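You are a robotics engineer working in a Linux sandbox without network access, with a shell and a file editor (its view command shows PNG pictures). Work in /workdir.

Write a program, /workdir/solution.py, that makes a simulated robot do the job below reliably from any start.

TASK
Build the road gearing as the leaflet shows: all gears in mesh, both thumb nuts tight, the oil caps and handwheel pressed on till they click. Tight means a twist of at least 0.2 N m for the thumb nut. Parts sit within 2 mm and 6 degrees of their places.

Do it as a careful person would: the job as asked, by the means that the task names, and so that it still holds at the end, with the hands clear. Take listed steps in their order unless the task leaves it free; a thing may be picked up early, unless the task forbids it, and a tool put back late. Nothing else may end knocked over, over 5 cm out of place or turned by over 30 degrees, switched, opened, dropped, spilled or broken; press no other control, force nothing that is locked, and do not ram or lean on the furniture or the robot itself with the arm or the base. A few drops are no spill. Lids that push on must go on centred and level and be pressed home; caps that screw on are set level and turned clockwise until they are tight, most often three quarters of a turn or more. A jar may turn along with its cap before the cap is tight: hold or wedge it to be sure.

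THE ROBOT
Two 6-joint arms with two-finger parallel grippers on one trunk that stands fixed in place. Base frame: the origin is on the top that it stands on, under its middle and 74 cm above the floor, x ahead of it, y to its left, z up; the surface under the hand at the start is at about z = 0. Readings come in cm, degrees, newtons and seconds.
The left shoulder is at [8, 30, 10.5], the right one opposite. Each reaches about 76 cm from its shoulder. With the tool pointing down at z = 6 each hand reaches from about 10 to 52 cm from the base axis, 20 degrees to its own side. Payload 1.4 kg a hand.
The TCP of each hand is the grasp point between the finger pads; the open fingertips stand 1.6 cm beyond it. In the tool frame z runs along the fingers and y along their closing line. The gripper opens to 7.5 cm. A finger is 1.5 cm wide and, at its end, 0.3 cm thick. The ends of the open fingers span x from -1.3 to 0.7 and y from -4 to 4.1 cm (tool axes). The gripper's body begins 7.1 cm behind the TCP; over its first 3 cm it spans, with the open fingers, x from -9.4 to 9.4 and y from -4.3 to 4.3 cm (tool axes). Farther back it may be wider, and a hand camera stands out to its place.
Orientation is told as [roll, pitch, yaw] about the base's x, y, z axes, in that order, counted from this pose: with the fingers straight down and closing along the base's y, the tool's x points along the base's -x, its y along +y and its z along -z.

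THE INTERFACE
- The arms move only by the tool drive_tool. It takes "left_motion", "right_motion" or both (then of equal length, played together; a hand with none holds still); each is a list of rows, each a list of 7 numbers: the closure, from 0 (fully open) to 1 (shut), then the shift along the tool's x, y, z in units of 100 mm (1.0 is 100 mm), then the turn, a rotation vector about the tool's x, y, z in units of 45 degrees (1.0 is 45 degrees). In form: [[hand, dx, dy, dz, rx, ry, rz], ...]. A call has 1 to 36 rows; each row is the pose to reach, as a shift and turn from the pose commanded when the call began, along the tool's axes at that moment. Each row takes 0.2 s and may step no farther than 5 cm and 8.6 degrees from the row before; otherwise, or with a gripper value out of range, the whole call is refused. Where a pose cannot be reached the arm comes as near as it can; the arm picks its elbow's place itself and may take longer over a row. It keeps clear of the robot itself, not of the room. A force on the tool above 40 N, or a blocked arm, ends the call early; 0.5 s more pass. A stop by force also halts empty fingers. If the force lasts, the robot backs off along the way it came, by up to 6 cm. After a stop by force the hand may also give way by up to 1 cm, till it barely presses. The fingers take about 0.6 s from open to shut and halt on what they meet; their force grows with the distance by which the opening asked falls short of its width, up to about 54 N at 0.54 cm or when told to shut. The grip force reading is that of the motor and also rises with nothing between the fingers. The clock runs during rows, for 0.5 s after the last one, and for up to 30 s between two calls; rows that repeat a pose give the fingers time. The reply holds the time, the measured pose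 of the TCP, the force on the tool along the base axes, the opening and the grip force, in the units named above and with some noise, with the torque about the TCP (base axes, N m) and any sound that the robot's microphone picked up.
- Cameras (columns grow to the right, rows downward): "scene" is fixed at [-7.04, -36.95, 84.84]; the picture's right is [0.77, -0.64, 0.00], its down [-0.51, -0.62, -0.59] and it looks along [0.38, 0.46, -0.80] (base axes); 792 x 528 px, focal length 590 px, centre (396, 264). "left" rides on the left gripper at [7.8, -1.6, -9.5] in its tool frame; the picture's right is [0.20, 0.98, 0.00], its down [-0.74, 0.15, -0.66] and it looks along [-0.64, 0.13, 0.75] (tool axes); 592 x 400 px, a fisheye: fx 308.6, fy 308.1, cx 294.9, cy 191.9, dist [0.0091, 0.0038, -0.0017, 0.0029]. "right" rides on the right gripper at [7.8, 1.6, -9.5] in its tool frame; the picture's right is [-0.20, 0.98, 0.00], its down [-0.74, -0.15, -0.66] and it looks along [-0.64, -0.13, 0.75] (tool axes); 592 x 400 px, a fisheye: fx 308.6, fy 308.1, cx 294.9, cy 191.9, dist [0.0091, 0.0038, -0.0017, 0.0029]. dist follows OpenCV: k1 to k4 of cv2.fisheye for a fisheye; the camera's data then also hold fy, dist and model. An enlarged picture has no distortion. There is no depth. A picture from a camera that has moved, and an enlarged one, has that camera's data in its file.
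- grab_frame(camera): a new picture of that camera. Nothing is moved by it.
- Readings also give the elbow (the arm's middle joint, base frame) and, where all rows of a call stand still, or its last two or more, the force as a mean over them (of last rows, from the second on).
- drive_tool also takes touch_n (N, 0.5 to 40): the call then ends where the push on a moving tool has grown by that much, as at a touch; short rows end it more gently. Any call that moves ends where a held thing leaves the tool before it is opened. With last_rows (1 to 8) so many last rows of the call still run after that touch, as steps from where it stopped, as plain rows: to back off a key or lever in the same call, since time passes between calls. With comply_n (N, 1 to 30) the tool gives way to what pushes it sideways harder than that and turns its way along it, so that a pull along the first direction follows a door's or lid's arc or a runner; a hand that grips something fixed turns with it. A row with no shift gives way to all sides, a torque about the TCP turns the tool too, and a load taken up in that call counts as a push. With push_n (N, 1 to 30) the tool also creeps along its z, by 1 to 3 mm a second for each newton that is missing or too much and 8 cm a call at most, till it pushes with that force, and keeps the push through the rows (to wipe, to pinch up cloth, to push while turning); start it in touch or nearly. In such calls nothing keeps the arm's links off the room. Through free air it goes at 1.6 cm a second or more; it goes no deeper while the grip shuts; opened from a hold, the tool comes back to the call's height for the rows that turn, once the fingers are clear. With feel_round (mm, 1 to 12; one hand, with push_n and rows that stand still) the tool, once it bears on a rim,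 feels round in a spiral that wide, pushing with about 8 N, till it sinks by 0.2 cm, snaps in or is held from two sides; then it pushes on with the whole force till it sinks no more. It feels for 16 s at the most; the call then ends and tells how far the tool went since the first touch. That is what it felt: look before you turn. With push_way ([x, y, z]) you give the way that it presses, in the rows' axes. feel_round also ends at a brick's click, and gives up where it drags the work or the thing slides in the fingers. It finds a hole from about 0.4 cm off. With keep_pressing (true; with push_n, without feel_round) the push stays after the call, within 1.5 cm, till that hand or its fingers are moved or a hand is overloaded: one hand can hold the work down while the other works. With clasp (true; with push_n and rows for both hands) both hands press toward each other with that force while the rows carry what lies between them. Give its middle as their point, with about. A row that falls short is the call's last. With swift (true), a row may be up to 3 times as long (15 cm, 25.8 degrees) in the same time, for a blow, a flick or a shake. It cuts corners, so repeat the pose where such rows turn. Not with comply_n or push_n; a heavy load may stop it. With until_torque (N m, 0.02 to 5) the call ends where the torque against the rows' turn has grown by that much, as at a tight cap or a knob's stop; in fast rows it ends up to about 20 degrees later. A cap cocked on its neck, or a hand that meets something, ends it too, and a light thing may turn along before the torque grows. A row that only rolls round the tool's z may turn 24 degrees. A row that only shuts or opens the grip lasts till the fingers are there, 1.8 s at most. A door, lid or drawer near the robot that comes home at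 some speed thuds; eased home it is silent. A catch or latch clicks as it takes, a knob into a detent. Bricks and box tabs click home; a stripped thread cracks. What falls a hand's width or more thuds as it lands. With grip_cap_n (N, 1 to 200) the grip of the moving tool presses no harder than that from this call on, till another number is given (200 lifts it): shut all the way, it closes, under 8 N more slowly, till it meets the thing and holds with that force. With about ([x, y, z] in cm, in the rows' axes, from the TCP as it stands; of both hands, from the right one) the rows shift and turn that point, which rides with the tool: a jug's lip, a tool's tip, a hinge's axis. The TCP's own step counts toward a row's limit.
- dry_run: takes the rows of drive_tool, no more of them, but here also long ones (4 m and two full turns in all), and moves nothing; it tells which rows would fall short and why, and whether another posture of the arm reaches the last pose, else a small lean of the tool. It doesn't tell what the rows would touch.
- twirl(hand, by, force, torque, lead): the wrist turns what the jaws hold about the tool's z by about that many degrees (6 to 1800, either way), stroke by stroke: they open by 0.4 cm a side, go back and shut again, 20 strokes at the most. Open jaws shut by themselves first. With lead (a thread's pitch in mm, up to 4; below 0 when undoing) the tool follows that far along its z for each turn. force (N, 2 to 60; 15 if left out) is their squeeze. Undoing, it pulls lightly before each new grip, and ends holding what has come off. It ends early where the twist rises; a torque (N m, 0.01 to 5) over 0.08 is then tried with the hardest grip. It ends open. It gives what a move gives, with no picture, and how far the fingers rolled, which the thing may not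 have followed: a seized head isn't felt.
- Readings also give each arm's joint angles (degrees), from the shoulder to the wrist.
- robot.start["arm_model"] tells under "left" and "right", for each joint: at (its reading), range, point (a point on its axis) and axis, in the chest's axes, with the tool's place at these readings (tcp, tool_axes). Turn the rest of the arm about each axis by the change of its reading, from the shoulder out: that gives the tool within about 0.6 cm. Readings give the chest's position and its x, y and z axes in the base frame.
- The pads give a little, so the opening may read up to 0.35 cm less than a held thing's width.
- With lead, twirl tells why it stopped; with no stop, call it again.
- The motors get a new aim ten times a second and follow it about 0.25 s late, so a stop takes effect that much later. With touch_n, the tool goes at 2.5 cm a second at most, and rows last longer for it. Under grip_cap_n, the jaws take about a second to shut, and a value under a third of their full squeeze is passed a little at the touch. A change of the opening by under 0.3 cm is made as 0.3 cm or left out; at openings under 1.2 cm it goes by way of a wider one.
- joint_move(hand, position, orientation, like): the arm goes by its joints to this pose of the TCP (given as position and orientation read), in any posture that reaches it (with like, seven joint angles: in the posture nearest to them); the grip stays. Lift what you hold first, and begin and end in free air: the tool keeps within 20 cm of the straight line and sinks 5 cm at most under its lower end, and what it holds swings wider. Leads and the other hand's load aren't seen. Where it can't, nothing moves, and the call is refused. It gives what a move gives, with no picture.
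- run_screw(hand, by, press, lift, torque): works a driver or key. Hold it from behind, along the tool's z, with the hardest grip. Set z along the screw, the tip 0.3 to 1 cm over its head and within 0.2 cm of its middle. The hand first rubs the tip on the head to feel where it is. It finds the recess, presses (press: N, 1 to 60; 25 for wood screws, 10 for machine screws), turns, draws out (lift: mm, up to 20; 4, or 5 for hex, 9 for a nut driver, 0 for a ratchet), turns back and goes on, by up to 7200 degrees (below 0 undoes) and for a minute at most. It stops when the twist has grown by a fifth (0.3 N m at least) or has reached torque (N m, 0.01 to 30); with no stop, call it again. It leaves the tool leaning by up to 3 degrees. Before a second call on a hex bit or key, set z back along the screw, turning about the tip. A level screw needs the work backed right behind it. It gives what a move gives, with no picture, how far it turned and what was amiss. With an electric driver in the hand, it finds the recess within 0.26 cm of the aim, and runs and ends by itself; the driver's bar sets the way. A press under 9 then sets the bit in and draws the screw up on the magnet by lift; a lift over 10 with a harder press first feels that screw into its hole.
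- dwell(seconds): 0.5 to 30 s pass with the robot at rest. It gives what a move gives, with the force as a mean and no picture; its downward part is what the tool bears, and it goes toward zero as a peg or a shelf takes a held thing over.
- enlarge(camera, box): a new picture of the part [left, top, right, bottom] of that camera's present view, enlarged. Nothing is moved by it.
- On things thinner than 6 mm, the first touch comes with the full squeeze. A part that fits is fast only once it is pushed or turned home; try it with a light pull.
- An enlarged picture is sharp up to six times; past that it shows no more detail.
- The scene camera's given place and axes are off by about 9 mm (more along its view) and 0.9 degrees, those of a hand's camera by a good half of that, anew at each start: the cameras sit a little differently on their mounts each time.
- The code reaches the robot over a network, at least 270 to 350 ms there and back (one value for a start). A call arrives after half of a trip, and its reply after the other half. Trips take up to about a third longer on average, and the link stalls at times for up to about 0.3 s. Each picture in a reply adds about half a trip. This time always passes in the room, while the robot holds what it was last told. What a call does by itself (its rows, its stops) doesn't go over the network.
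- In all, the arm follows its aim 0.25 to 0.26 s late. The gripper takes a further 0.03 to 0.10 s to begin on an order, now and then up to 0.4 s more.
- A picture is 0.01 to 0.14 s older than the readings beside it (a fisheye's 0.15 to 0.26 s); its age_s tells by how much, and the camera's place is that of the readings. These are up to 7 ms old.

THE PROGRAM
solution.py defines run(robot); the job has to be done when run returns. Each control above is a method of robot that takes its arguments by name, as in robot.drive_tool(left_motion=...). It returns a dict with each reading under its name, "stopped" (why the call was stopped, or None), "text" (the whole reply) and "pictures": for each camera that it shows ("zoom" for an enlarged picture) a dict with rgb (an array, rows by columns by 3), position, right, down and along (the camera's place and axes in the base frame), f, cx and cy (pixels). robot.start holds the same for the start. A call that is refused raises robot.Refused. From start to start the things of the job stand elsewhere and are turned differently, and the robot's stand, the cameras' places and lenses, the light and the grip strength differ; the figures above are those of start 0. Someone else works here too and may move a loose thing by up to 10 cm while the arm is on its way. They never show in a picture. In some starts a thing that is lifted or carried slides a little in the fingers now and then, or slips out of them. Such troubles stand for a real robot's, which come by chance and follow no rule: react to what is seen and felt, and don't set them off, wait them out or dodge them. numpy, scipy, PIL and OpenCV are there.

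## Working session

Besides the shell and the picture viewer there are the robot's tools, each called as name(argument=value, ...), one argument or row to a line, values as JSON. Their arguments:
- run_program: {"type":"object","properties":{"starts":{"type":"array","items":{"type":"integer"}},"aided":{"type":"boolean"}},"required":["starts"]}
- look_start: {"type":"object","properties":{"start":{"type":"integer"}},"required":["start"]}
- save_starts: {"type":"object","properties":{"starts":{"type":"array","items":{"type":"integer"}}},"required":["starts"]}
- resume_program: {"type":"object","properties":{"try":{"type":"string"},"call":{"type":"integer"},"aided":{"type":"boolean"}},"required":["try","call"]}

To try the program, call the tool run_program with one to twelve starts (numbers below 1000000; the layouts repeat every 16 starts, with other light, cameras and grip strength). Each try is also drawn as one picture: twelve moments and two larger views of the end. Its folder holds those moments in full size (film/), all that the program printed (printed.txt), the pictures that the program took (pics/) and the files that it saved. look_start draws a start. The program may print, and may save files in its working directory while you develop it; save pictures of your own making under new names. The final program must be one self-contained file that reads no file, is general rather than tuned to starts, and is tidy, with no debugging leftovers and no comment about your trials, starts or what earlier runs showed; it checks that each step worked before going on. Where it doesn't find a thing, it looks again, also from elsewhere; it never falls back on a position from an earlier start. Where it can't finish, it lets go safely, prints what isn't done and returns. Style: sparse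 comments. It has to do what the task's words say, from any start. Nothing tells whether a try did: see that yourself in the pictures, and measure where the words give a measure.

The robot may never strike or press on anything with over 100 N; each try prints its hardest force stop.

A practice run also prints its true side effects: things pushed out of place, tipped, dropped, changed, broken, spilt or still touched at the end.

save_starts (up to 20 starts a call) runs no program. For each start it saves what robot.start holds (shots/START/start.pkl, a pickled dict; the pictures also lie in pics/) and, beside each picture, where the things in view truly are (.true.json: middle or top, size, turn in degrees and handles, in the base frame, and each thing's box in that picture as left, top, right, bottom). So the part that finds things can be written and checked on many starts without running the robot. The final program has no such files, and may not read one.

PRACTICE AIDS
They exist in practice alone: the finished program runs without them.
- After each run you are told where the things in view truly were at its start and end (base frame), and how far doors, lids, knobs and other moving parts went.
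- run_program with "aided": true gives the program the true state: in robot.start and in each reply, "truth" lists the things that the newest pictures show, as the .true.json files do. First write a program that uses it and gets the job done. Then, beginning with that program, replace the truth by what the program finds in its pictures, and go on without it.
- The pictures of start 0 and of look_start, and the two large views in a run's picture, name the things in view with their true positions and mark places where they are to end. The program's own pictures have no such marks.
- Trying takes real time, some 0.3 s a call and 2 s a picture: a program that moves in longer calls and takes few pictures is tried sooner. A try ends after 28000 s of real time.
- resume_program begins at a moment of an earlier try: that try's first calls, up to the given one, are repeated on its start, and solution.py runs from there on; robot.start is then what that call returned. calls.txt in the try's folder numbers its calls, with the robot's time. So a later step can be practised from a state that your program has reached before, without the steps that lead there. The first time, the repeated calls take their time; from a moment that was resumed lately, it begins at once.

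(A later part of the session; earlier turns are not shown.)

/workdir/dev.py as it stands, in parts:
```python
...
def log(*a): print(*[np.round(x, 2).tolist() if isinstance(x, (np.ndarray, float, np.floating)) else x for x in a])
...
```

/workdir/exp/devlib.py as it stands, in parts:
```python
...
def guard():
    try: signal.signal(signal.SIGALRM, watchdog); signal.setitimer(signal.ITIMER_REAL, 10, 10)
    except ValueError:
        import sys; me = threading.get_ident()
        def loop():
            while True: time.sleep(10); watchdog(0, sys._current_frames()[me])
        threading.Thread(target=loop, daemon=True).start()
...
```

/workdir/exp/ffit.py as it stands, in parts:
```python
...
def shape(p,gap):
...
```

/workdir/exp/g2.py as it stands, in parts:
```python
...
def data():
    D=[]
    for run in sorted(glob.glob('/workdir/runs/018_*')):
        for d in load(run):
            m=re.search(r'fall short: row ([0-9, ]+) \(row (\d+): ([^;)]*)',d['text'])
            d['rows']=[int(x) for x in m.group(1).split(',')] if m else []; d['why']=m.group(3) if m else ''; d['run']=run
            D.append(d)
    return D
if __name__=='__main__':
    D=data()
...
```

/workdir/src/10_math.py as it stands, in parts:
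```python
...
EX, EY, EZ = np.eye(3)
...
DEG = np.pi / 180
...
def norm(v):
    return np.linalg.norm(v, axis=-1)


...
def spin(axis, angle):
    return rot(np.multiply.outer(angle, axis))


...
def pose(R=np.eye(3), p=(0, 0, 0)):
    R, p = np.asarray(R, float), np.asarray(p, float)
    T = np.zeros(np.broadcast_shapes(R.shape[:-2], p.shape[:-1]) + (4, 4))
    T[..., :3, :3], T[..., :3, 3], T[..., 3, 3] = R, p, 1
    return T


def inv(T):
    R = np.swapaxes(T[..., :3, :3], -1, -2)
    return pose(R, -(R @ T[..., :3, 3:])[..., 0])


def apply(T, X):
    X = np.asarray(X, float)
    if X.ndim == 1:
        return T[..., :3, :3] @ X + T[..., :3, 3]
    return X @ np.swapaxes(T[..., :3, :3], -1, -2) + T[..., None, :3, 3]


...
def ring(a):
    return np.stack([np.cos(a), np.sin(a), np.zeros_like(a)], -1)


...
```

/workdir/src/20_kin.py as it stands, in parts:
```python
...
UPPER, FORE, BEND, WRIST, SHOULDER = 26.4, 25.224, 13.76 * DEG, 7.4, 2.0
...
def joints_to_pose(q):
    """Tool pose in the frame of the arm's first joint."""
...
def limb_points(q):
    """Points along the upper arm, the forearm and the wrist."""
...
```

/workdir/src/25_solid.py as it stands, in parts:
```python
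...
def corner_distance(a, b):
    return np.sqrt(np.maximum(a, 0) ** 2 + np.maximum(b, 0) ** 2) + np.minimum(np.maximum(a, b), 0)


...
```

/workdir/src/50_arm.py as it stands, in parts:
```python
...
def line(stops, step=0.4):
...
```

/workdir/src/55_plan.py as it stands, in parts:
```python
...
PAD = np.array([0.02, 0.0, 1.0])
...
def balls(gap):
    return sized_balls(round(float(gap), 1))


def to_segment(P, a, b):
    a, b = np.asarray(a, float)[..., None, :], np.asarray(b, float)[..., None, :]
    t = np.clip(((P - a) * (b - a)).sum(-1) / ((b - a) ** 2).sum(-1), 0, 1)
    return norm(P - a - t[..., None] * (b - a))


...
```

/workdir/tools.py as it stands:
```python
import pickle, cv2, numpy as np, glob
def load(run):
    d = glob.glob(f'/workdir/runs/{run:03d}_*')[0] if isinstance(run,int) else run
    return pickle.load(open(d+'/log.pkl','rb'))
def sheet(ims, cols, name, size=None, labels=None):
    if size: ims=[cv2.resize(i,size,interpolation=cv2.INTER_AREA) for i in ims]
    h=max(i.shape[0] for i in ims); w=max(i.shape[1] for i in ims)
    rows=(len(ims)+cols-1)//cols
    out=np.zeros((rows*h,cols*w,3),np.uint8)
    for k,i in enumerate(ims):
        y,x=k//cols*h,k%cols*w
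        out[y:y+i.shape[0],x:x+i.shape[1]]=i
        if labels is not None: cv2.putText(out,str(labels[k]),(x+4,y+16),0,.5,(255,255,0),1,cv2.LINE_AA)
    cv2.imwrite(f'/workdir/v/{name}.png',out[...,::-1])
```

```bash
cd /workdir && cat > exp/g3.py <<'E'
from g2 import *
from scipy.optimize import least_squares
D=data()
# samples: q, arm sign, gap, target (0 boundary, 1 free), other q
S=[]
for d in D:
    if d['why'].startswith('joint') or d['rows'] and d['rows'][0]<=10: continue
    k=d['rows'][0]-1 if d['rows'] else None
    q=(d['path'][k]+d['path'][k-1])/2 if k else d['path'][-1]
    S.append(dict(q=q,root=d['root'],oroot=d['oroot'],other=d['other'],g=7.5*(1-d['g']),gap=d['gap'],free=k is None,why=d['why'],mode=d['mode']))
pickle.dump(S,open('/tmp/guard.pkl','wb'))
B=[s for s in S if not s['free']]
def feats(s,gap):
    T=s['root']@joints_to_pose(s['q']); h=balls(gap); P=apply(T,h[:,:3]); out={}
    for nm,root,q in(('own',s['root'],s['q']),('oth',s['oroot'],s['other'])):
        o=root[:3,3]; lb=apply(root,limb_points(q)); sh=apply(root,SHOULDER*ring(q[0]))
        for n2,a,b in(('col',o-10*EZ,o),('up',sh,lb[2])):
            dd=to_segment(P,a,b)-h[:,3]; k=dd.argmin(); out[nm+n2]=(dd[k],h[k],P[k])
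    dd=norm(P[:,:2]-[.9,0])-h[:,3]; k=dd.argmin(); out['mast']=(dd[k],h[k],P[k])
    return out
import collections
for mode in('own','other','general'):
    G=collections.defaultdict(list)
    for s in B:
        if s['mode']!=mode: continue
        f=feats(s,s['gap']); k=min(f,key=lambda n:f[n][0]-{'col':7,'up':6,'ast':3}[n[-3:] if n[-3:] in('col','ast') else 'up'])
        z=f[k][1][2]; part='tip' if z>-1 else 'finger' if z>-6.5 else 'cam' if f[k][1][0]>.9 else 'body' if z>-9 else 'motor'
        G[(k,part,s['why'][-5:])].append(f[k][0])
    for k,v in sorted(G.items()):
        if len(v)>5: print(mode,k,len(v),np.percentile(v,[2,16,50,84,98]))
E
./py exp/g3.py
```

```text
own ('owncol', 'body', ' body') 82 [ 3.84  4.75  5.74  8.32 10.  ]
own ('owncol', 'cam', ' body') 52 [3.68 5.07 5.66 7.47 9.39]
own ('owncol', 'finger', ' body') 8 [ 5.22  5.49  7.02  9.93 10.08]
own ('owncol', 'tip', ' body') 28 [ 3.64  4.55  5.71  7.81 10.03]
own ('ownup', 'body', ' body') 520 [3.91 4.17 4.66 7.24 8.74]
own ('ownup', 'cam', ' body') 302 [2.35 3.6  4.41 5.43 8.12]
own ('ownup', 'finger', ' body') 92 [4.35 4.47 4.69 5.05 8.29]
own ('ownup', 'motor', ' body') 26 [3.91 4.05 5.41 7.25 8.12]
other ('othcol', 'body', ' body') 179 [ 5.62  6.45  7.67  8.88 10.23]
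other ('othcol', 'body', 'r arm') 90 [4.97 5.34 5.82 6.54 9.03]
other ('othcol', 'cam', ' body') 23 [4.56 5.66 7.23 9.   9.77]
other ('othcol', 'cam', 'r arm') 16 [3.55 3.71 4.   4.37 5.03]
other ('othcol', 'finger', ' body') 118 [ 5.66  6.85  8.16  9.46 10.57]
other ('othcol', 'finger', 'r arm') 50 [4.8  5.38 6.18 6.77 6.92]
other ('othcol', 'tip', ' body') 74 [ 4.97  6.28  8.37 10.28 10.7 ]
other ('othcol', 'tip', 'r arm') 34 [3.82 4.45 5.3  5.95 6.13]
other ('othup', 'body', ' body') 13 [4.37 4.77 5.36 6.22 6.39]
other ('othup', 'body', 'r arm') 64 [3.45 3.96 4.37 5.   7.03]
other ('othup', 'cam', ' body') 6 [4.65 5.26 6.65 7.4  8.34]
other ('othup', 'cam', 'r arm') 9 [2.66 3.   3.37 3.68 3.8 ]
other ('othup', 'finger', 'r arm') 14 [3.93 3.97 4.21 4.5  5.04]
general ('mast', 'body', ' body') 42 [-0.98  0.04  1.34  3.33  4.17]
general ('mast', 'cam', ' body') 68 [-1.   -0.08  1.5   3.14  4.54]
general ('mast', 'finger', ' body') 36 [-0.96  0.03  2.36  3.34  4.66]
general ('mast', 'motor', ' body') 24 [-1.73  0.42  1.56  3.23  6.77]
general ('mast', 'tip', ' body') 12 [0.78 1.99 2.91 4.25 4.31]
general ('owncol', 'body', ' body') 11 [ 4.34  4.66  6.2   7.69 10.35]
general ('owncol', 'cam', ' body') 35 [ 3.67  4.68  5.65  8.55 10.34]
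general ('owncol', 'finger', ' body') 20 [4.05 4.67 6.   7.61 8.26]
general ('owncol', 'tip', ' body') 7 [ 5.25  5.39  7.6   8.52 10.54]
general ('ownup', 'body', ' body') 109 [3.78 4.1  4.54 6.54 8.29]
general ('ownup', 'cam', ' body') 172 [1.92 3.92 4.39 5.06 8.04]
general ('ownup', 'finger', ' body') 95 [4.41 4.56 5.01 5.93 7.91]
general ('ownup', 'motor', ' body') 21 [3.74 3.93 5.4  6.79 8.41]
```

```bash
cd /workdir && cat > exp/g4.py <<'E'
from dev import *
S=pickle.load(open('/tmp/guard.pkl','rb'))
ims=[]
for mode,lo,hi in(('own',0,1.5),('other',0,1.5),('own',1.5,4),('other',1.5,4),('own',4,13),('other',4,13)):
    im=np.full((520,520,3),255,np.uint8); f=lambda p:(int(260+p[1]*14),int(400-p[0]*14))
    for r in(5,10,15): cv2.circle(im,f((0,0)),r*14,(200,200,200),1)
    cv2.rectangle(im,f((-3.9,-10.2)),f((3.9,10.2)),(150,150,150),1)
    for s in S:
        if s['mode']!=mode: continue
        T=s['root']@joints_to_pose(s['q']); c=(s['oroot'] if mode=='other' else s['root'])[:3,3]; p=apply(T,PAD)
        if not lo<p[2]<hi: continue
        p=(p-c)*[1,-np.sign(c[1]),1]
        cv2.circle(im,f(p),2,(0,160,0) if s['free'] else (255,0,0) if 'body' in s['why'] else (0,0,255),-1)
    ims.append(im)
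sheet(ims,2,'a')
E
./py exp/g4.py
```

```text
(no output)
```

View /workdir/v/a.png

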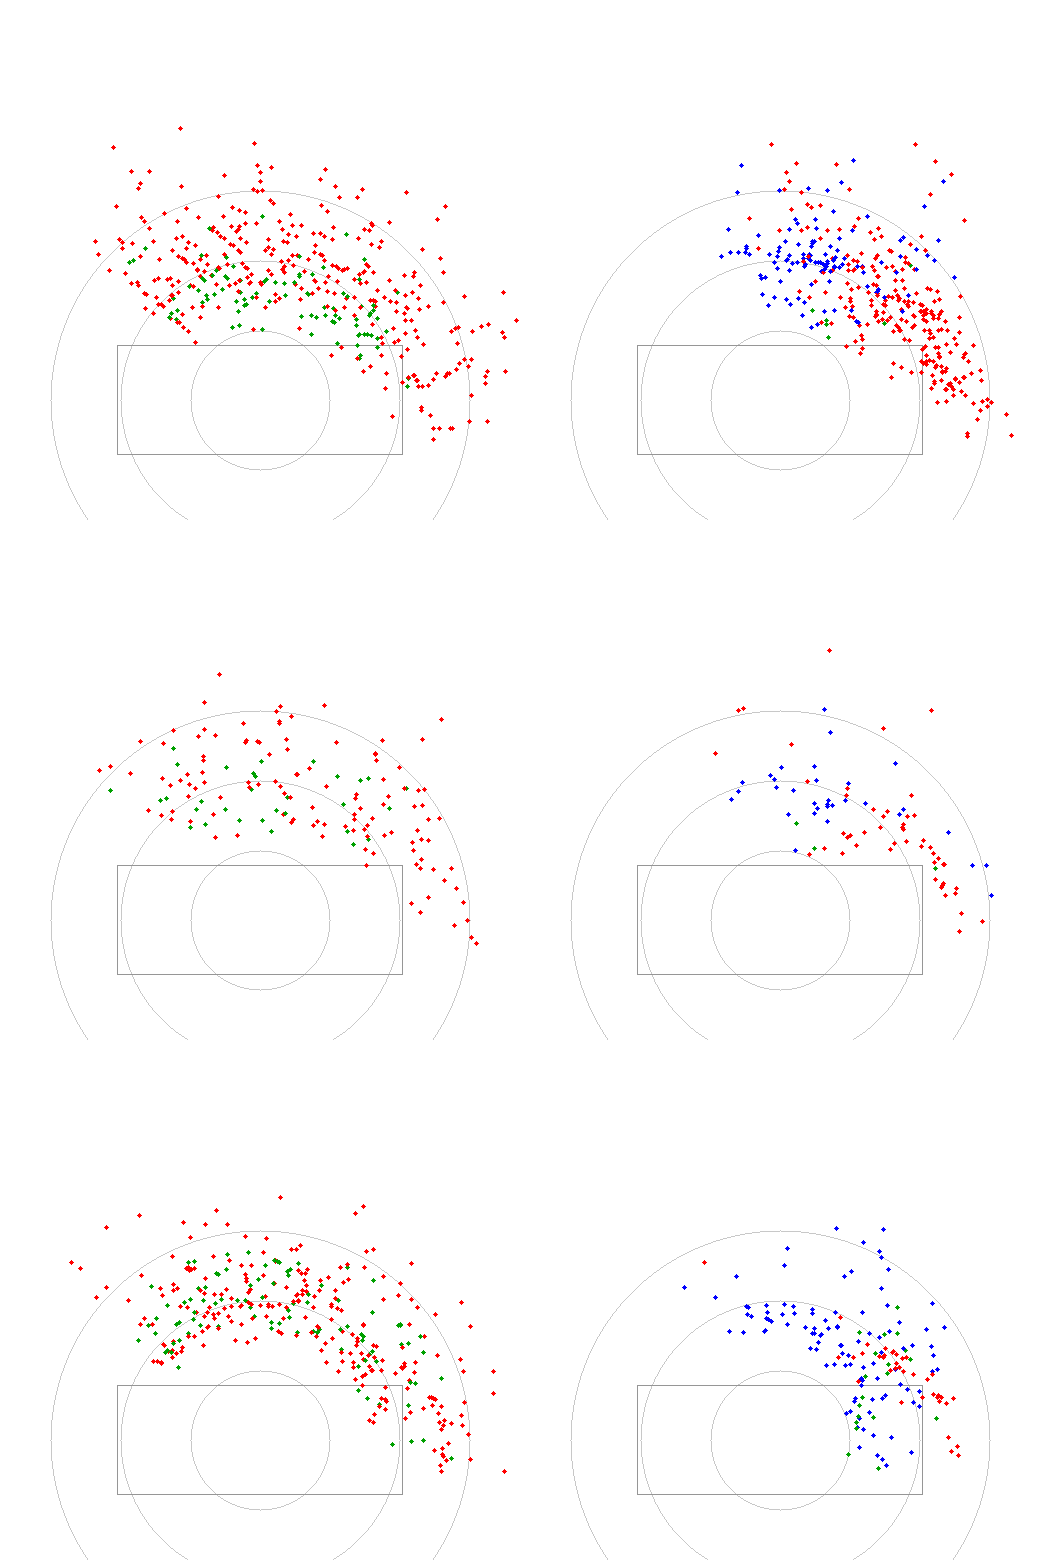

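```bash
cd /workdir && cat > exp/g5.py <<'E'
from dev import *
import sys
from scipy.optimize import least_squares
S=pickle.load(open('/tmp/guard.pkl','rb'))
Q=np.array([s['q'] for s in S]); ROOT=np.array([s['root'] for s in S]); OQ=np.array([s['other'] for s in S]); OROOT=np.array([s['oroot'] for s in S])
FREE=np.array([s['free'] for s in S]); GAP=np.array([s[sys.argv[1] if len(sys.argv)>1 else 'gap'] for s in S]); MODE=np.array([s['mode'] for s in S]); WHY=np.array([s['why'][-4:] for s in S])
T=ROOT@joints_to_pose(Q)
def frames(root,q):
    return dict(base=root@pose(p=[0,0,-10.5]), l1=root@pose(spin(EZ,q[:,0])), up=root@pose(spin(EZ,q[:,0]))@pose(spin(EY,q[:,1]),[SHOULDER,0,0]))
F=[{k:inv(v)@T for k,v in frames(r,q).items()} for r,q in((ROOT,Q),(OROOT,OQ))]
def rbox(P,c,h,r):
    a=np.abs(P-c)-h; return norm(np.maximum(a,0))+np.minimum(a.max(-1),0)-r
def taper(P,a0,b0,a1,b1,z0,z1,r,cx=0,cx1=0):
    t=np.clip((P[...,2]-z0)/(z1-z0),0,1); a,b=a0+(a1-a0)*t,b0+(b1-b0)*t
    inz=(P[...,2]>z0)&(P[...,2]<z1)
    dx=(np.abs(P[...,0]-cx-(cx1-cx)*t)-a); dy=(np.abs(P[...,1])-b)*np.where(P[...,2]<z1+3,1/np.hypot(1,(b1-b0)/(z1-z0)),1)
    d=np.stack([dx,dy,np.maximum(P[...,2]-z1,z0-P[...,2]-3)],-1); return norm(np.maximum(d,0))+np.minimum(d.max(-1),0)-r
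P0=dict(base=[2.5,9,2,2,6,1.8], l1=[1,0,-2,1.5,1.5,2,2.5], up=[1.5,1.5,1.5,1.5,0,26,2.5,0,0], mast=[.9,-.26,3.5,5.8,4,10.5,4.8],
  fing=[[.1,.15,1.3,.4],[-.9,.3,.5,.4],[.1,.5,-1.5,.6],[-3,.6,-2,.6],[-.3,1,-4.5,1],[-6,1,-4.5,1]],
  body=[[-8.4,3.2,-7.9,1.4],[-.6,3.2,-7.9,1.4],[-4.4,0,-11.5,3.6],[-4.4,0,-17,3.6],[3,0,-11.5,1.6],[-8.4,0,-8,1.4]],
  cam=[[8.3,-.3,-10.2,2],[8.3,3,-10.2,2],[8.3,1.6,-12,1.5]])
keys=list(P0); sizes=[np.size(P0[k]) for k in keys]; x0=np.concatenate([np.ravel(P0[k]) for k in keys]).astype(float)
def un(x): return {k:v.reshape(np.shape(P0[k])) for k,v in zip(keys,np.split(x,np.cumsum(sizes)[:-1]))}
SIDE=-np.sign(ROOT[:,1,3])
def dists(x):
    p=un(x); n=len(Q); B=[]
    for s in(-1,1):
        f=np.tile(p['fing'],(n,1,1)); f[...,1]=s*(f[...,1]+GAP[:,None]/2); B+=[f,np.tile(p['body']*[1,s,1,1],(n,1,1))]
    c=np.tile(p['cam'],(n,1,1)); c[...,1]*=SIDE[:,None]; B=np.concatenate(B+[c],1); X,r=B[...,:3],B[...,3]
    ap=lambda M:X@np.swapaxes(M[:,:3,:3],1,2)+M[:,None,:3,3]
    out=[]
    for f in F:
        b=p['base']; out.append(taper(ap(f['base']),*b[:4],.5,b[4],b[5])-r)
        b=p['l1']; out.append(rbox(ap(f['l1']),b[:3],b[3:6],b[6])-r)
        b=p['up']; out.append(taper(ap(f['up']),*b[:7],b[7],b[8])-r)
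    W=ap(T); m=p['mast']
    rad=norm(W[...,:2]-[m[0],0])
    out.append(np.minimum(np.minimum(corner_distance(rad-m[3],W[...,2]-m[4]),corner_distance(rad-m[6],W[...,2]-m[5])),norm(W[...,:2]-np.stack([m[0]+m[1]*(W[...,2]-5),0*rad],-1))-m[2])-r)
    return np.stack(out,1)
def res(x,k=.15):
    d=dists(x).reshape(len(Q),-1); m=d.min(1); d=m-k*np.log(np.exp(-(d-m[:,None])/k).sum(1)) if k else m
    return np.concatenate([np.where(FREE,np.minimum(d,0),d),.12*(x-x0)])
if __name__=='__main__':
    x=x0
    for k,fs in((.4,1),(.1,.4)):
        x=least_squares(lambda x:res(x,k),x,loss='soft_l1',f_scale=fs,max_nfev=14).x
        e=res(x,0)[:len(Q)]; print(np.percentile(e[~FREE],[.5,2,16,50,84,98,99.5]),'free',np.percentile(e[FREE],[.5,2,10]),flush=True)
    for k,v in un(x).items(): print(k,v.round(2).tolist())
    d=dists(x); a=d.min(2).argmin(1); b=d.min(1).argmin(1)
    for k in range(7):
        s=(a==k)&~FREE
        if s.sum(): print(k,s.sum(),np.percentile(e[s],[2,16,50,84,98]),(WHY[s]=='body').mean())
    print(np.bincount(b[~FREE]))
    pickle.dump(x,open('/tmp/gx.pkl','wb'))
E
(time ./py exp/g5.py gap > /tmp/o1) 2>&1 | grep real & ./py exp/g5.py g > /tmp/o2; wait; cat /tmp/o1 /tmp/o2
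```

```text
real	1m43.536s
[-0.8  -0.54 -0.13  0.15  0.43  0.89  2.16] free [-0.41 -0.12  0.  ]
[-0.87 -0.64 -0.24  0.02  0.25  0.66  1.91] free [-0.63 -0.26  0.  ]
base [-0.69, 4.98, 1.01, 7.14, 4.05, 4.0]
l1 [1.18, 0.25, -0.71, 0.34, 3.45, 0.63, 2.86]
up [-0.13, -0.27, -2.77, -0.93, 2.85, 25.62, 5.36, 0.09, -0.42]
mast [0.15, -0.29, 3.34, 5.33, 6.52, 10.19, 3.55]
fing [[-0.07, 0.02, 0.66, 0.16], [-2.47, 0.4, -1.92, 0.28], [0.46, 0.74, -2.52, -0.04], [-4.77, 0.89, -4.22, 0.64], [-0.26, 0.96, -5.71, 1.05], [-8.29, 1.68, -6.23, 0.48]]
body [[-7.81, 3.08, -7.83, 0.52], [-0.81, 3.0, -7.93, 0.61], [-4.38, 0.89, -8.22, 2.48], [-5.61, 0.02, -17.58, 2.8], [2.98, 1.33, -13.47, -1.0], [-7.19, 0.0, -8.44, 2.07]]
cam [[7.95, 0.71, -11.12, 0.12], [9.44, 1.5, -11.36, 0.0], [8.47, 2.5, -10.94, 0.35]]
0 673 [-0.78 -0.32  0.    0.23  0.62] 1.0
1 21 [-0.36 -0.28 -0.05  0.15  0.56] 1.0
2 895 [-0.44 -0.21  0.03  0.24  0.45] 1.0
3 457 [-0.44 -0.18  0.05  0.27  0.68] 0.8971553610503282
4 165 [-0.45 -0.23  0.01  0.24  1.09] 0.06060606060606061
5 81 [-0.78 -0.39 -0.06  0.23  2.42] 0.012345679012345678
6 181 [-0.91 -0.42  0.05  0.38  2.25] 1.0
[141 107  96 134 246 159  48 167  84   8   3   6 105  58  63  90 144  95  46  95  61   9   3   9  16 129 351]
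[-1.16 -0.68 -0.13  0.27  0.65  1.41  1.9 ] free [-1.01 -0.56 -0.15]
[-1.08 -0.69 -0.23 -0.    0.28  0.95  1.67] free [-0.99 -0.6  -0.26]
base [-37.59, 2.23, 10.1, -115.33, 4.23, 4.71]
l1 [-0.47, 3.86, 2.63, 4.03, 6.77, 2.26, -0.9]
up [4.89, 2.13, 0.63, 9.67, 1.76, 24.43, 1.12, 2.14, -1.3]
mast [1.05, -0.23, 3.76, 5.08, 3.3, 13.73, 3.98]
fing [[-0.36, -0.7, 0.11, -0.68], [-4.16, -1.06, -2.24, -0.79], [-0.88, -2.44, -3.8, -0.92], [-3.15, 2.5, -3.17, -1.01], [0.66, -2.13, -3.48, -0.93], [-5.65, -0.74, -5.23, -0.71]]
body [[-8.33, 3.78, -10.13, -0.81], [-0.87, 2.01, -8.6, -0.26], [-5.01, 2.01, -12.88, -0.72], [-4.91, 0.15, -18.42, 0.14], [1.29, 0.04, -14.82, -0.15], [-8.18, -0.0, -11.2, -1.02]]
cam [[6.62, 1.05, -9.49, -0.76], [7.25, 1.86, -12.26, -0.74], [4.62, 1.78, -13.31, -0.38]]
0 1096 [-0.41 -0.2  -0.01  0.2   0.74] 1.0
1 1 [-0.14 -0.14 -0.14 -0.14 -0.14] 1.0
2 536 [-0.97 -0.35  0.03  0.5   1.56] 1.0
3 594 [-0.43 -0.18 -0.01  0.16  0.59] 0.7121212121212122
4 104 [-0.48 -0.29 -0.03  0.51  0.96] 0.3076923076923077
5 39 [-1.03 -0.54  0.04  0.49  1.55] 0.0
6 103 [-1.32 -0.55  0.04  0.59  1.83] 1.0
[185 207 119 111 150  71  92  81  21   6   5   2 131 194 133  75 179  77  79  90  12   6  13   6 193 118 117]
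```

```bash
cd /workdir && cat > exp/g6.py <<'E'
from g5 import *
import g5
LP=ROOT[:,None,:3,3]+limb_points(Q)
P0=dict(base=[0,0,3,7.5,2,1.5], l1=[1.2,-.7,.5,3.4,.6,2.3], up=[0,14,.8,.8,12,3.6], mast=[.9,-.26,3.0,5.3,5,10,3.5],
  fing=[[-.05,.1,.9,.6],[-2.4,.4,-1.9,.8],[0,.7,-2.5,.7],[-4.8,.9,-4.2,1.1],[-.3,1,-5.7,1.5],[-8.2,1.5,-6.2,1]],
  body=[[-7.8,3,-7.9,1.1],[-.8,3,-7.9,1.2],[-7.2,1,-8.4,2.4],[-4.4,.9,-9,3],[-5,0,-17,3.4]],
  cam=[[8.4,1.0,-11,.8],[8.6,2.3,-11,.8]], limb=[3.5,3.5,3.5])
keys=list(P0); sizes=[np.size(P0[k]) for k in keys]; x0=np.concatenate([np.ravel(P0[k]) for k in keys]).astype(float)
def un(x): return {k:v.reshape(np.shape(P0[k])) for k,v in zip(keys,np.split(x,np.cumsum(sizes)[:-1]))}
TL=np.einsum('nij,nkj->nki',inv(T)[:,:3,:3],LP[:,2:])+inv(T)[:,None,:3,3]
def dists(x):
    p=un(x); n=len(Q); B=[]
    for s in(-1,1):
        f=np.tile(p['fing'],(n,1,1)); f[...,1]=s*(f[...,1]+GAP[:,None]/2); B+=[f,np.tile(p['body']*[1,s,1,1],(n,1,1))]
    c=np.tile(p['cam'],(n,1,1)); c[...,1]*=SIDE[:,None]; l=p['limb']
    B=np.concatenate(B+[c,np.dstack([TL,np.tile([l[0],l[0],l[1],l[1],l[1],l[2],l[2],l[2]],(n,1))])],1); X,r=B[...,:3],B[...,3]
    ap=lambda M:X@np.swapaxes(M[:,:3,:3],1,2)+M[:,None,:3,3]
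    out=[]
    for k,f in enumerate(F):
        far=np.where((np.arange(B.shape[1])>=B.shape[1]-8)&(k==0),20,0)
        b=p['base']; out.append(rbox(ap(f['base']),[b[0],0,0],[b[2],b[3],b[4]+b[1]],b[5])-r+far)
        b=p['l1']; out.append(rbox(ap(f['l1']),[b[0],0,b[1]],b[2:5],b[5])-r+far)
        b=p['up']; out.append(rbox(ap(f['up']),[b[0],0,b[1]],b[2:5],b[5])-r+far)
    W=ap(T); m=p['mast']
    rad=norm(W[...,:2]-[m[0],0])
    out.append(np.minimum(corner_distance(rad-m[3],W[...,2]-m[4]),norm(W[...,:2]-np.stack([m[0]+m[1]*np.maximum(W[...,2]-m[5],0),0*rad],-1))-m[2])-r)
    return np.stack(out,1)
def res(x,k=.15):
    d=dists(x).reshape(len(Q),-1); m=d.min(1); d=m-k*np.log(np.exp(-(d-m[:,None])/k).sum(1)) if k else m
    return np.concatenate([np.where(FREE,np.minimum(d,0),d),.5*(x-x0)])
if __name__=='__main__':
    x=x0
    for k,fs in((.2,1),(.03,.6)):
        x=least_squares(lambda x:res(x,k),x,loss='soft_l1',f_scale=fs,max_nfev=14).x
        e=res(x,0)[:len(Q)]; print(np.percentile(e[~FREE],[.5,2,16,50,84,98,99.5]),'free',np.percentile(e[FREE],[.5,2,10]),flush=True)
    for k,v in un(x).items(): print(k,v.round(2).tolist())
    d=dists(x); a=d.min(2).argmin(1); b=d.min(1).argmin(1)
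    for k in range(7):
        s=(a==k)&~FREE
        if s.sum(): print(k,s.sum(),np.percentile(e[s],[2,16,50,84,98]),(WHY[s]=='body').mean())
    print(np.bincount(b[~FREE]))
    for i in np.argsort(-e)[:14]: print(MODE[i],WHY[i],e[i].round(1),a[i],b[i],Q[i]/DEG,T[i,:3,3],d[i].min(1))
    pickle.dump(x,open('/tmp/gx.pkl','wb'))
E
time ./py exp/g6.py
```

```text
[-1.48 -0.93 -0.25  0.07  0.35  0.99  1.93] free [-0.92 -0.65 -0.12]
[-1.47 -0.98 -0.29  0.03  0.3   0.97  1.96] free [-0.91 -0.67 -0.14]
base [0.04, 1.4, 0.85, 7.74, 3.4, 3.2]
l1 [1.0, -0.2, 0.62, 3.82, 0.48, 2.26]
up [0.39, 12.78, -0.2, 0.04, 13.22, 4.44]
mast [0.09, -0.43, 3.04, 5.09, 5.57, 8.7, 3.5]
fing [[-0.6, -0.01, 0.0, 0.77], [-3.39, 0.64, -2.75, 0.92], [0.1, 0.48, -2.56, 0.87], [-5.24, 0.93, -5.27, 1.52], [-0.03, 1.43, -5.65, 1.18], [-8.7, 1.94, -6.28, 0.56]]
body [[-7.74, 3.09, -7.77, 1.0], [-0.86, 2.72, -7.82, 1.4], [-7.36, 0.72, -8.34, 2.48], [-4.43, 0.54, -8.42, 3.32], [-4.98, -0.02, -16.57, 3.02]]
cam [[9.27, 1.37, -11.43, 0.51], [8.49, 2.32, -11.18, 0.88]]
limb [3.5, 3.5, 4.69]
0 658 [-1.16 -0.44  0.02  0.31  1.01] 1.0
1 32 [-0.54 -0.29 -0.04  0.22  0.27] 1.0
2 898 [-0.67 -0.25  0.04  0.27  0.48] 1.0
3 450 [-1.2  -0.22  0.05  0.36  1.11] 0.9022222222222223
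4 176 [-0.5  -0.26  0.02  0.25  1.16] 0.07954545454545454
5 77 [-0.98 -0.4  -0.1   0.23  1.71] 0.012987012987012988
6 182 [-1.13 -0.37  0.01  0.45  2.54] 1.0
[170 126  76 128 229 135  61 171  10  65   2 147  71  56  89 135  92  44  98  16  31   4 132 371   0   0   0   0   0   3   0  11]
general body 3.9 6 16 [-100.7    -5.9   133.6    68.38   26.09  -64.14] [13.93 13.45  7.28] [ 4.56  9.02  7.73 26.41 32.42 27.9   3.92]
general body 3.7 6 29 [-103.48   -5.13  127.66   83.35   34.9   -49.7 ] [14.99 14.87 12.72] [ 6.38  8.96  7.22 27.42 33.13 26.91  3.74]
general body 3.7 6 7 [-110.54  -16.77  134.69   49.96   52.25   61.33] [8.7  6.45 9.01] [ 8.62 13.18 11.18 24.76 29.24 28.01  3.68]
other  arm 3.5 4 4 [-88.46  33.02  76.52  31.29  40.59  37.51] [ 16.19 -22.27  11.  ] [33.83 40.38 12.77  4.7   3.47  3.71  9.88]
other  arm 3.0 4 12 [-88.43  36.3   66.16  56.54   8.5  -92.59] [ 14.21 -21.14  10.74] [35.4  40.65 12.77  4.86  3.05  3.36 10.28]
general body 3.0 0 3 [-100.25   -1.42  137.78   65.8    33.7   -53.71] [15.69 15.12  6.45] [ 2.99  7.74  6.78 26.78 31.35 28.15  3.53]
general body 2.7 0 1 [-92.95   7.04 130.87  76.87  27.55 -28.49] [14.98 18.67  7.36] [ 2.72  6.61  3.57 23.74 27.11 24.46  3.36]
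general body 2.6 6 18 [106.74 -15.54 121.02  54.08 -46.33 -62.74] [ 7.49 -2.58 14.11] [15.16 18.26 12.77 22.53 27.32 24.42  2.65]
general body 2.5 6 29 [ 93.55   9.83 135.62  78.79 -43.37  25.82] [ 18.18 -19.4    9.46] [ 3.37  7.11  3.2  22.94 27.02 25.65  2.48]
other  arm 2.5 5 31 [-84.56  41.69  59.02  41.39  31.56   4.77] [ 19.54 -23.61  11.69] [31.61 37.84 12.77  7.57  4.68  2.46 11.65]
other  arm 2.1 4 7 [-86.17  41.73  76.66  12.82  41.71   7.35] [ 20.38 -25.46   7.26] [33.72 40.69 12.77  2.63  2.07  2.2   9.48]
general body 2.1 6 1 [-101.75  -13.48  136.66   49.96   22.08   67.74] [4.17 9.04 3.42] [ 6.17 12.49  9.71 22.56 27.96 29.11  2.05]
other  arm 2.0 3 7 [-85.2   46.63  69.75  40.7   38.1   20.9 ] [ 19.21 -19.44   1.73] [29.01 36.47 12.77  1.98  2.73  3.63  7.36]
general body 1.9 6 18 [ 119.94   -6.99  117.59   77.77  -45.88 -101.59] [ 3.02 -6.92 11.71] [12.95 15.54 12.56 26.02 31.61 28.53  1.93]
real	2m17.005s
user	2m5.459s
sys	0m9.893s
```

```bash
cd /workdir && cat > exp/g7.py <<'E'
from dev import *
S=pickle.load(open('/tmp/guard.pkl','rb'))
pts=[];mp=[]
for s in S:
    h=balls(s['gap']); h=h[(h[:,2]>-7)]
    P=apply(s['root']@joints_to_pose(s['q']),h[:,:3]); c=(s['oroot'] if s['mode']=='other' else s['root'])[:3,3]
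    mp.append(np.c_[P,h[:,3]]); pts.append(np.c_[np.abs(P-c*[1,1,0]),h[:,3]])
pts=np.concatenate(pts); mp=np.concatenate(mp); ims=[]
for z in(.3,1,2,3,4,5,6,7,8,9,11,13):
    im=np.full((330,330,3),255,np.uint8); sel=pts[np.abs(pts[:,2]-z)<pts[:,3]+.15]
    for x,y,zz,r in sel[(sel[:,0]<15)&(sel[:,1]<15)]: cv2.circle(im,(int(y*22),int(330-x*22)),max(int(22*np.sqrt(max(r*r-(zz-z)**2,0))),1),(90,160,90),-1)
    for k in range(0,15,2): cv2.line(im,(k*22,0),(k*22,330),(200,200,200),1); cv2.line(im,(0,330-k*22),(330,330-k*22),(200,200,200),1)
    ims.append(im)
sheet(ims,4,'a',None,[.3,1,2,3,4,5,6,7,8,9,11,13])
E
./py exp/g7.py
```

```text
(no output)
```

View /workdir/v/a.png

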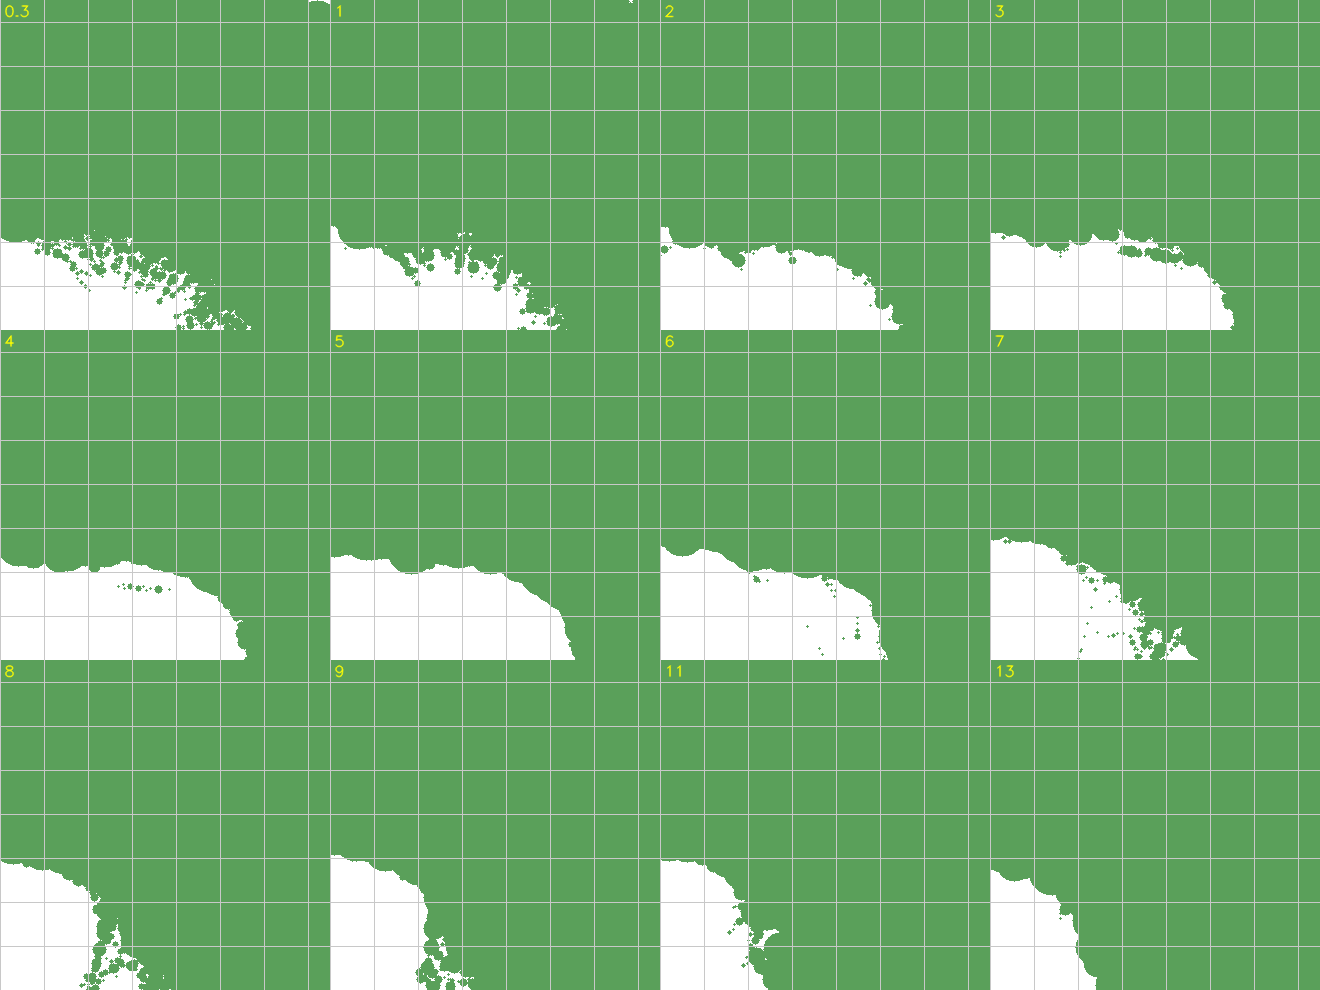

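```bash
cd /workdir && ls && wc -l src/*.py
```

```text
__pycache__
dev.py
dev0.py
exp
lg
mk
pics
py
runs
shots
show
solution.py
src
start0
tools.py
v
   126 src/10_math.py
    43 src/20_kin.py
    96 src/25_solid.py
   204 src/30_view.py
    52 src/40_bed.py
   215 src/45_parts.py
   256 src/50_arm.py
   177 src/55_plan.py
    66 src/57_chart.py
   246 src/58_bench.py
   533 src/60_hands.py
   313 src/70_job.py
    48 src/base0.py
    62 src/cam.py
    56 src/kin0.py
  2493 total
```

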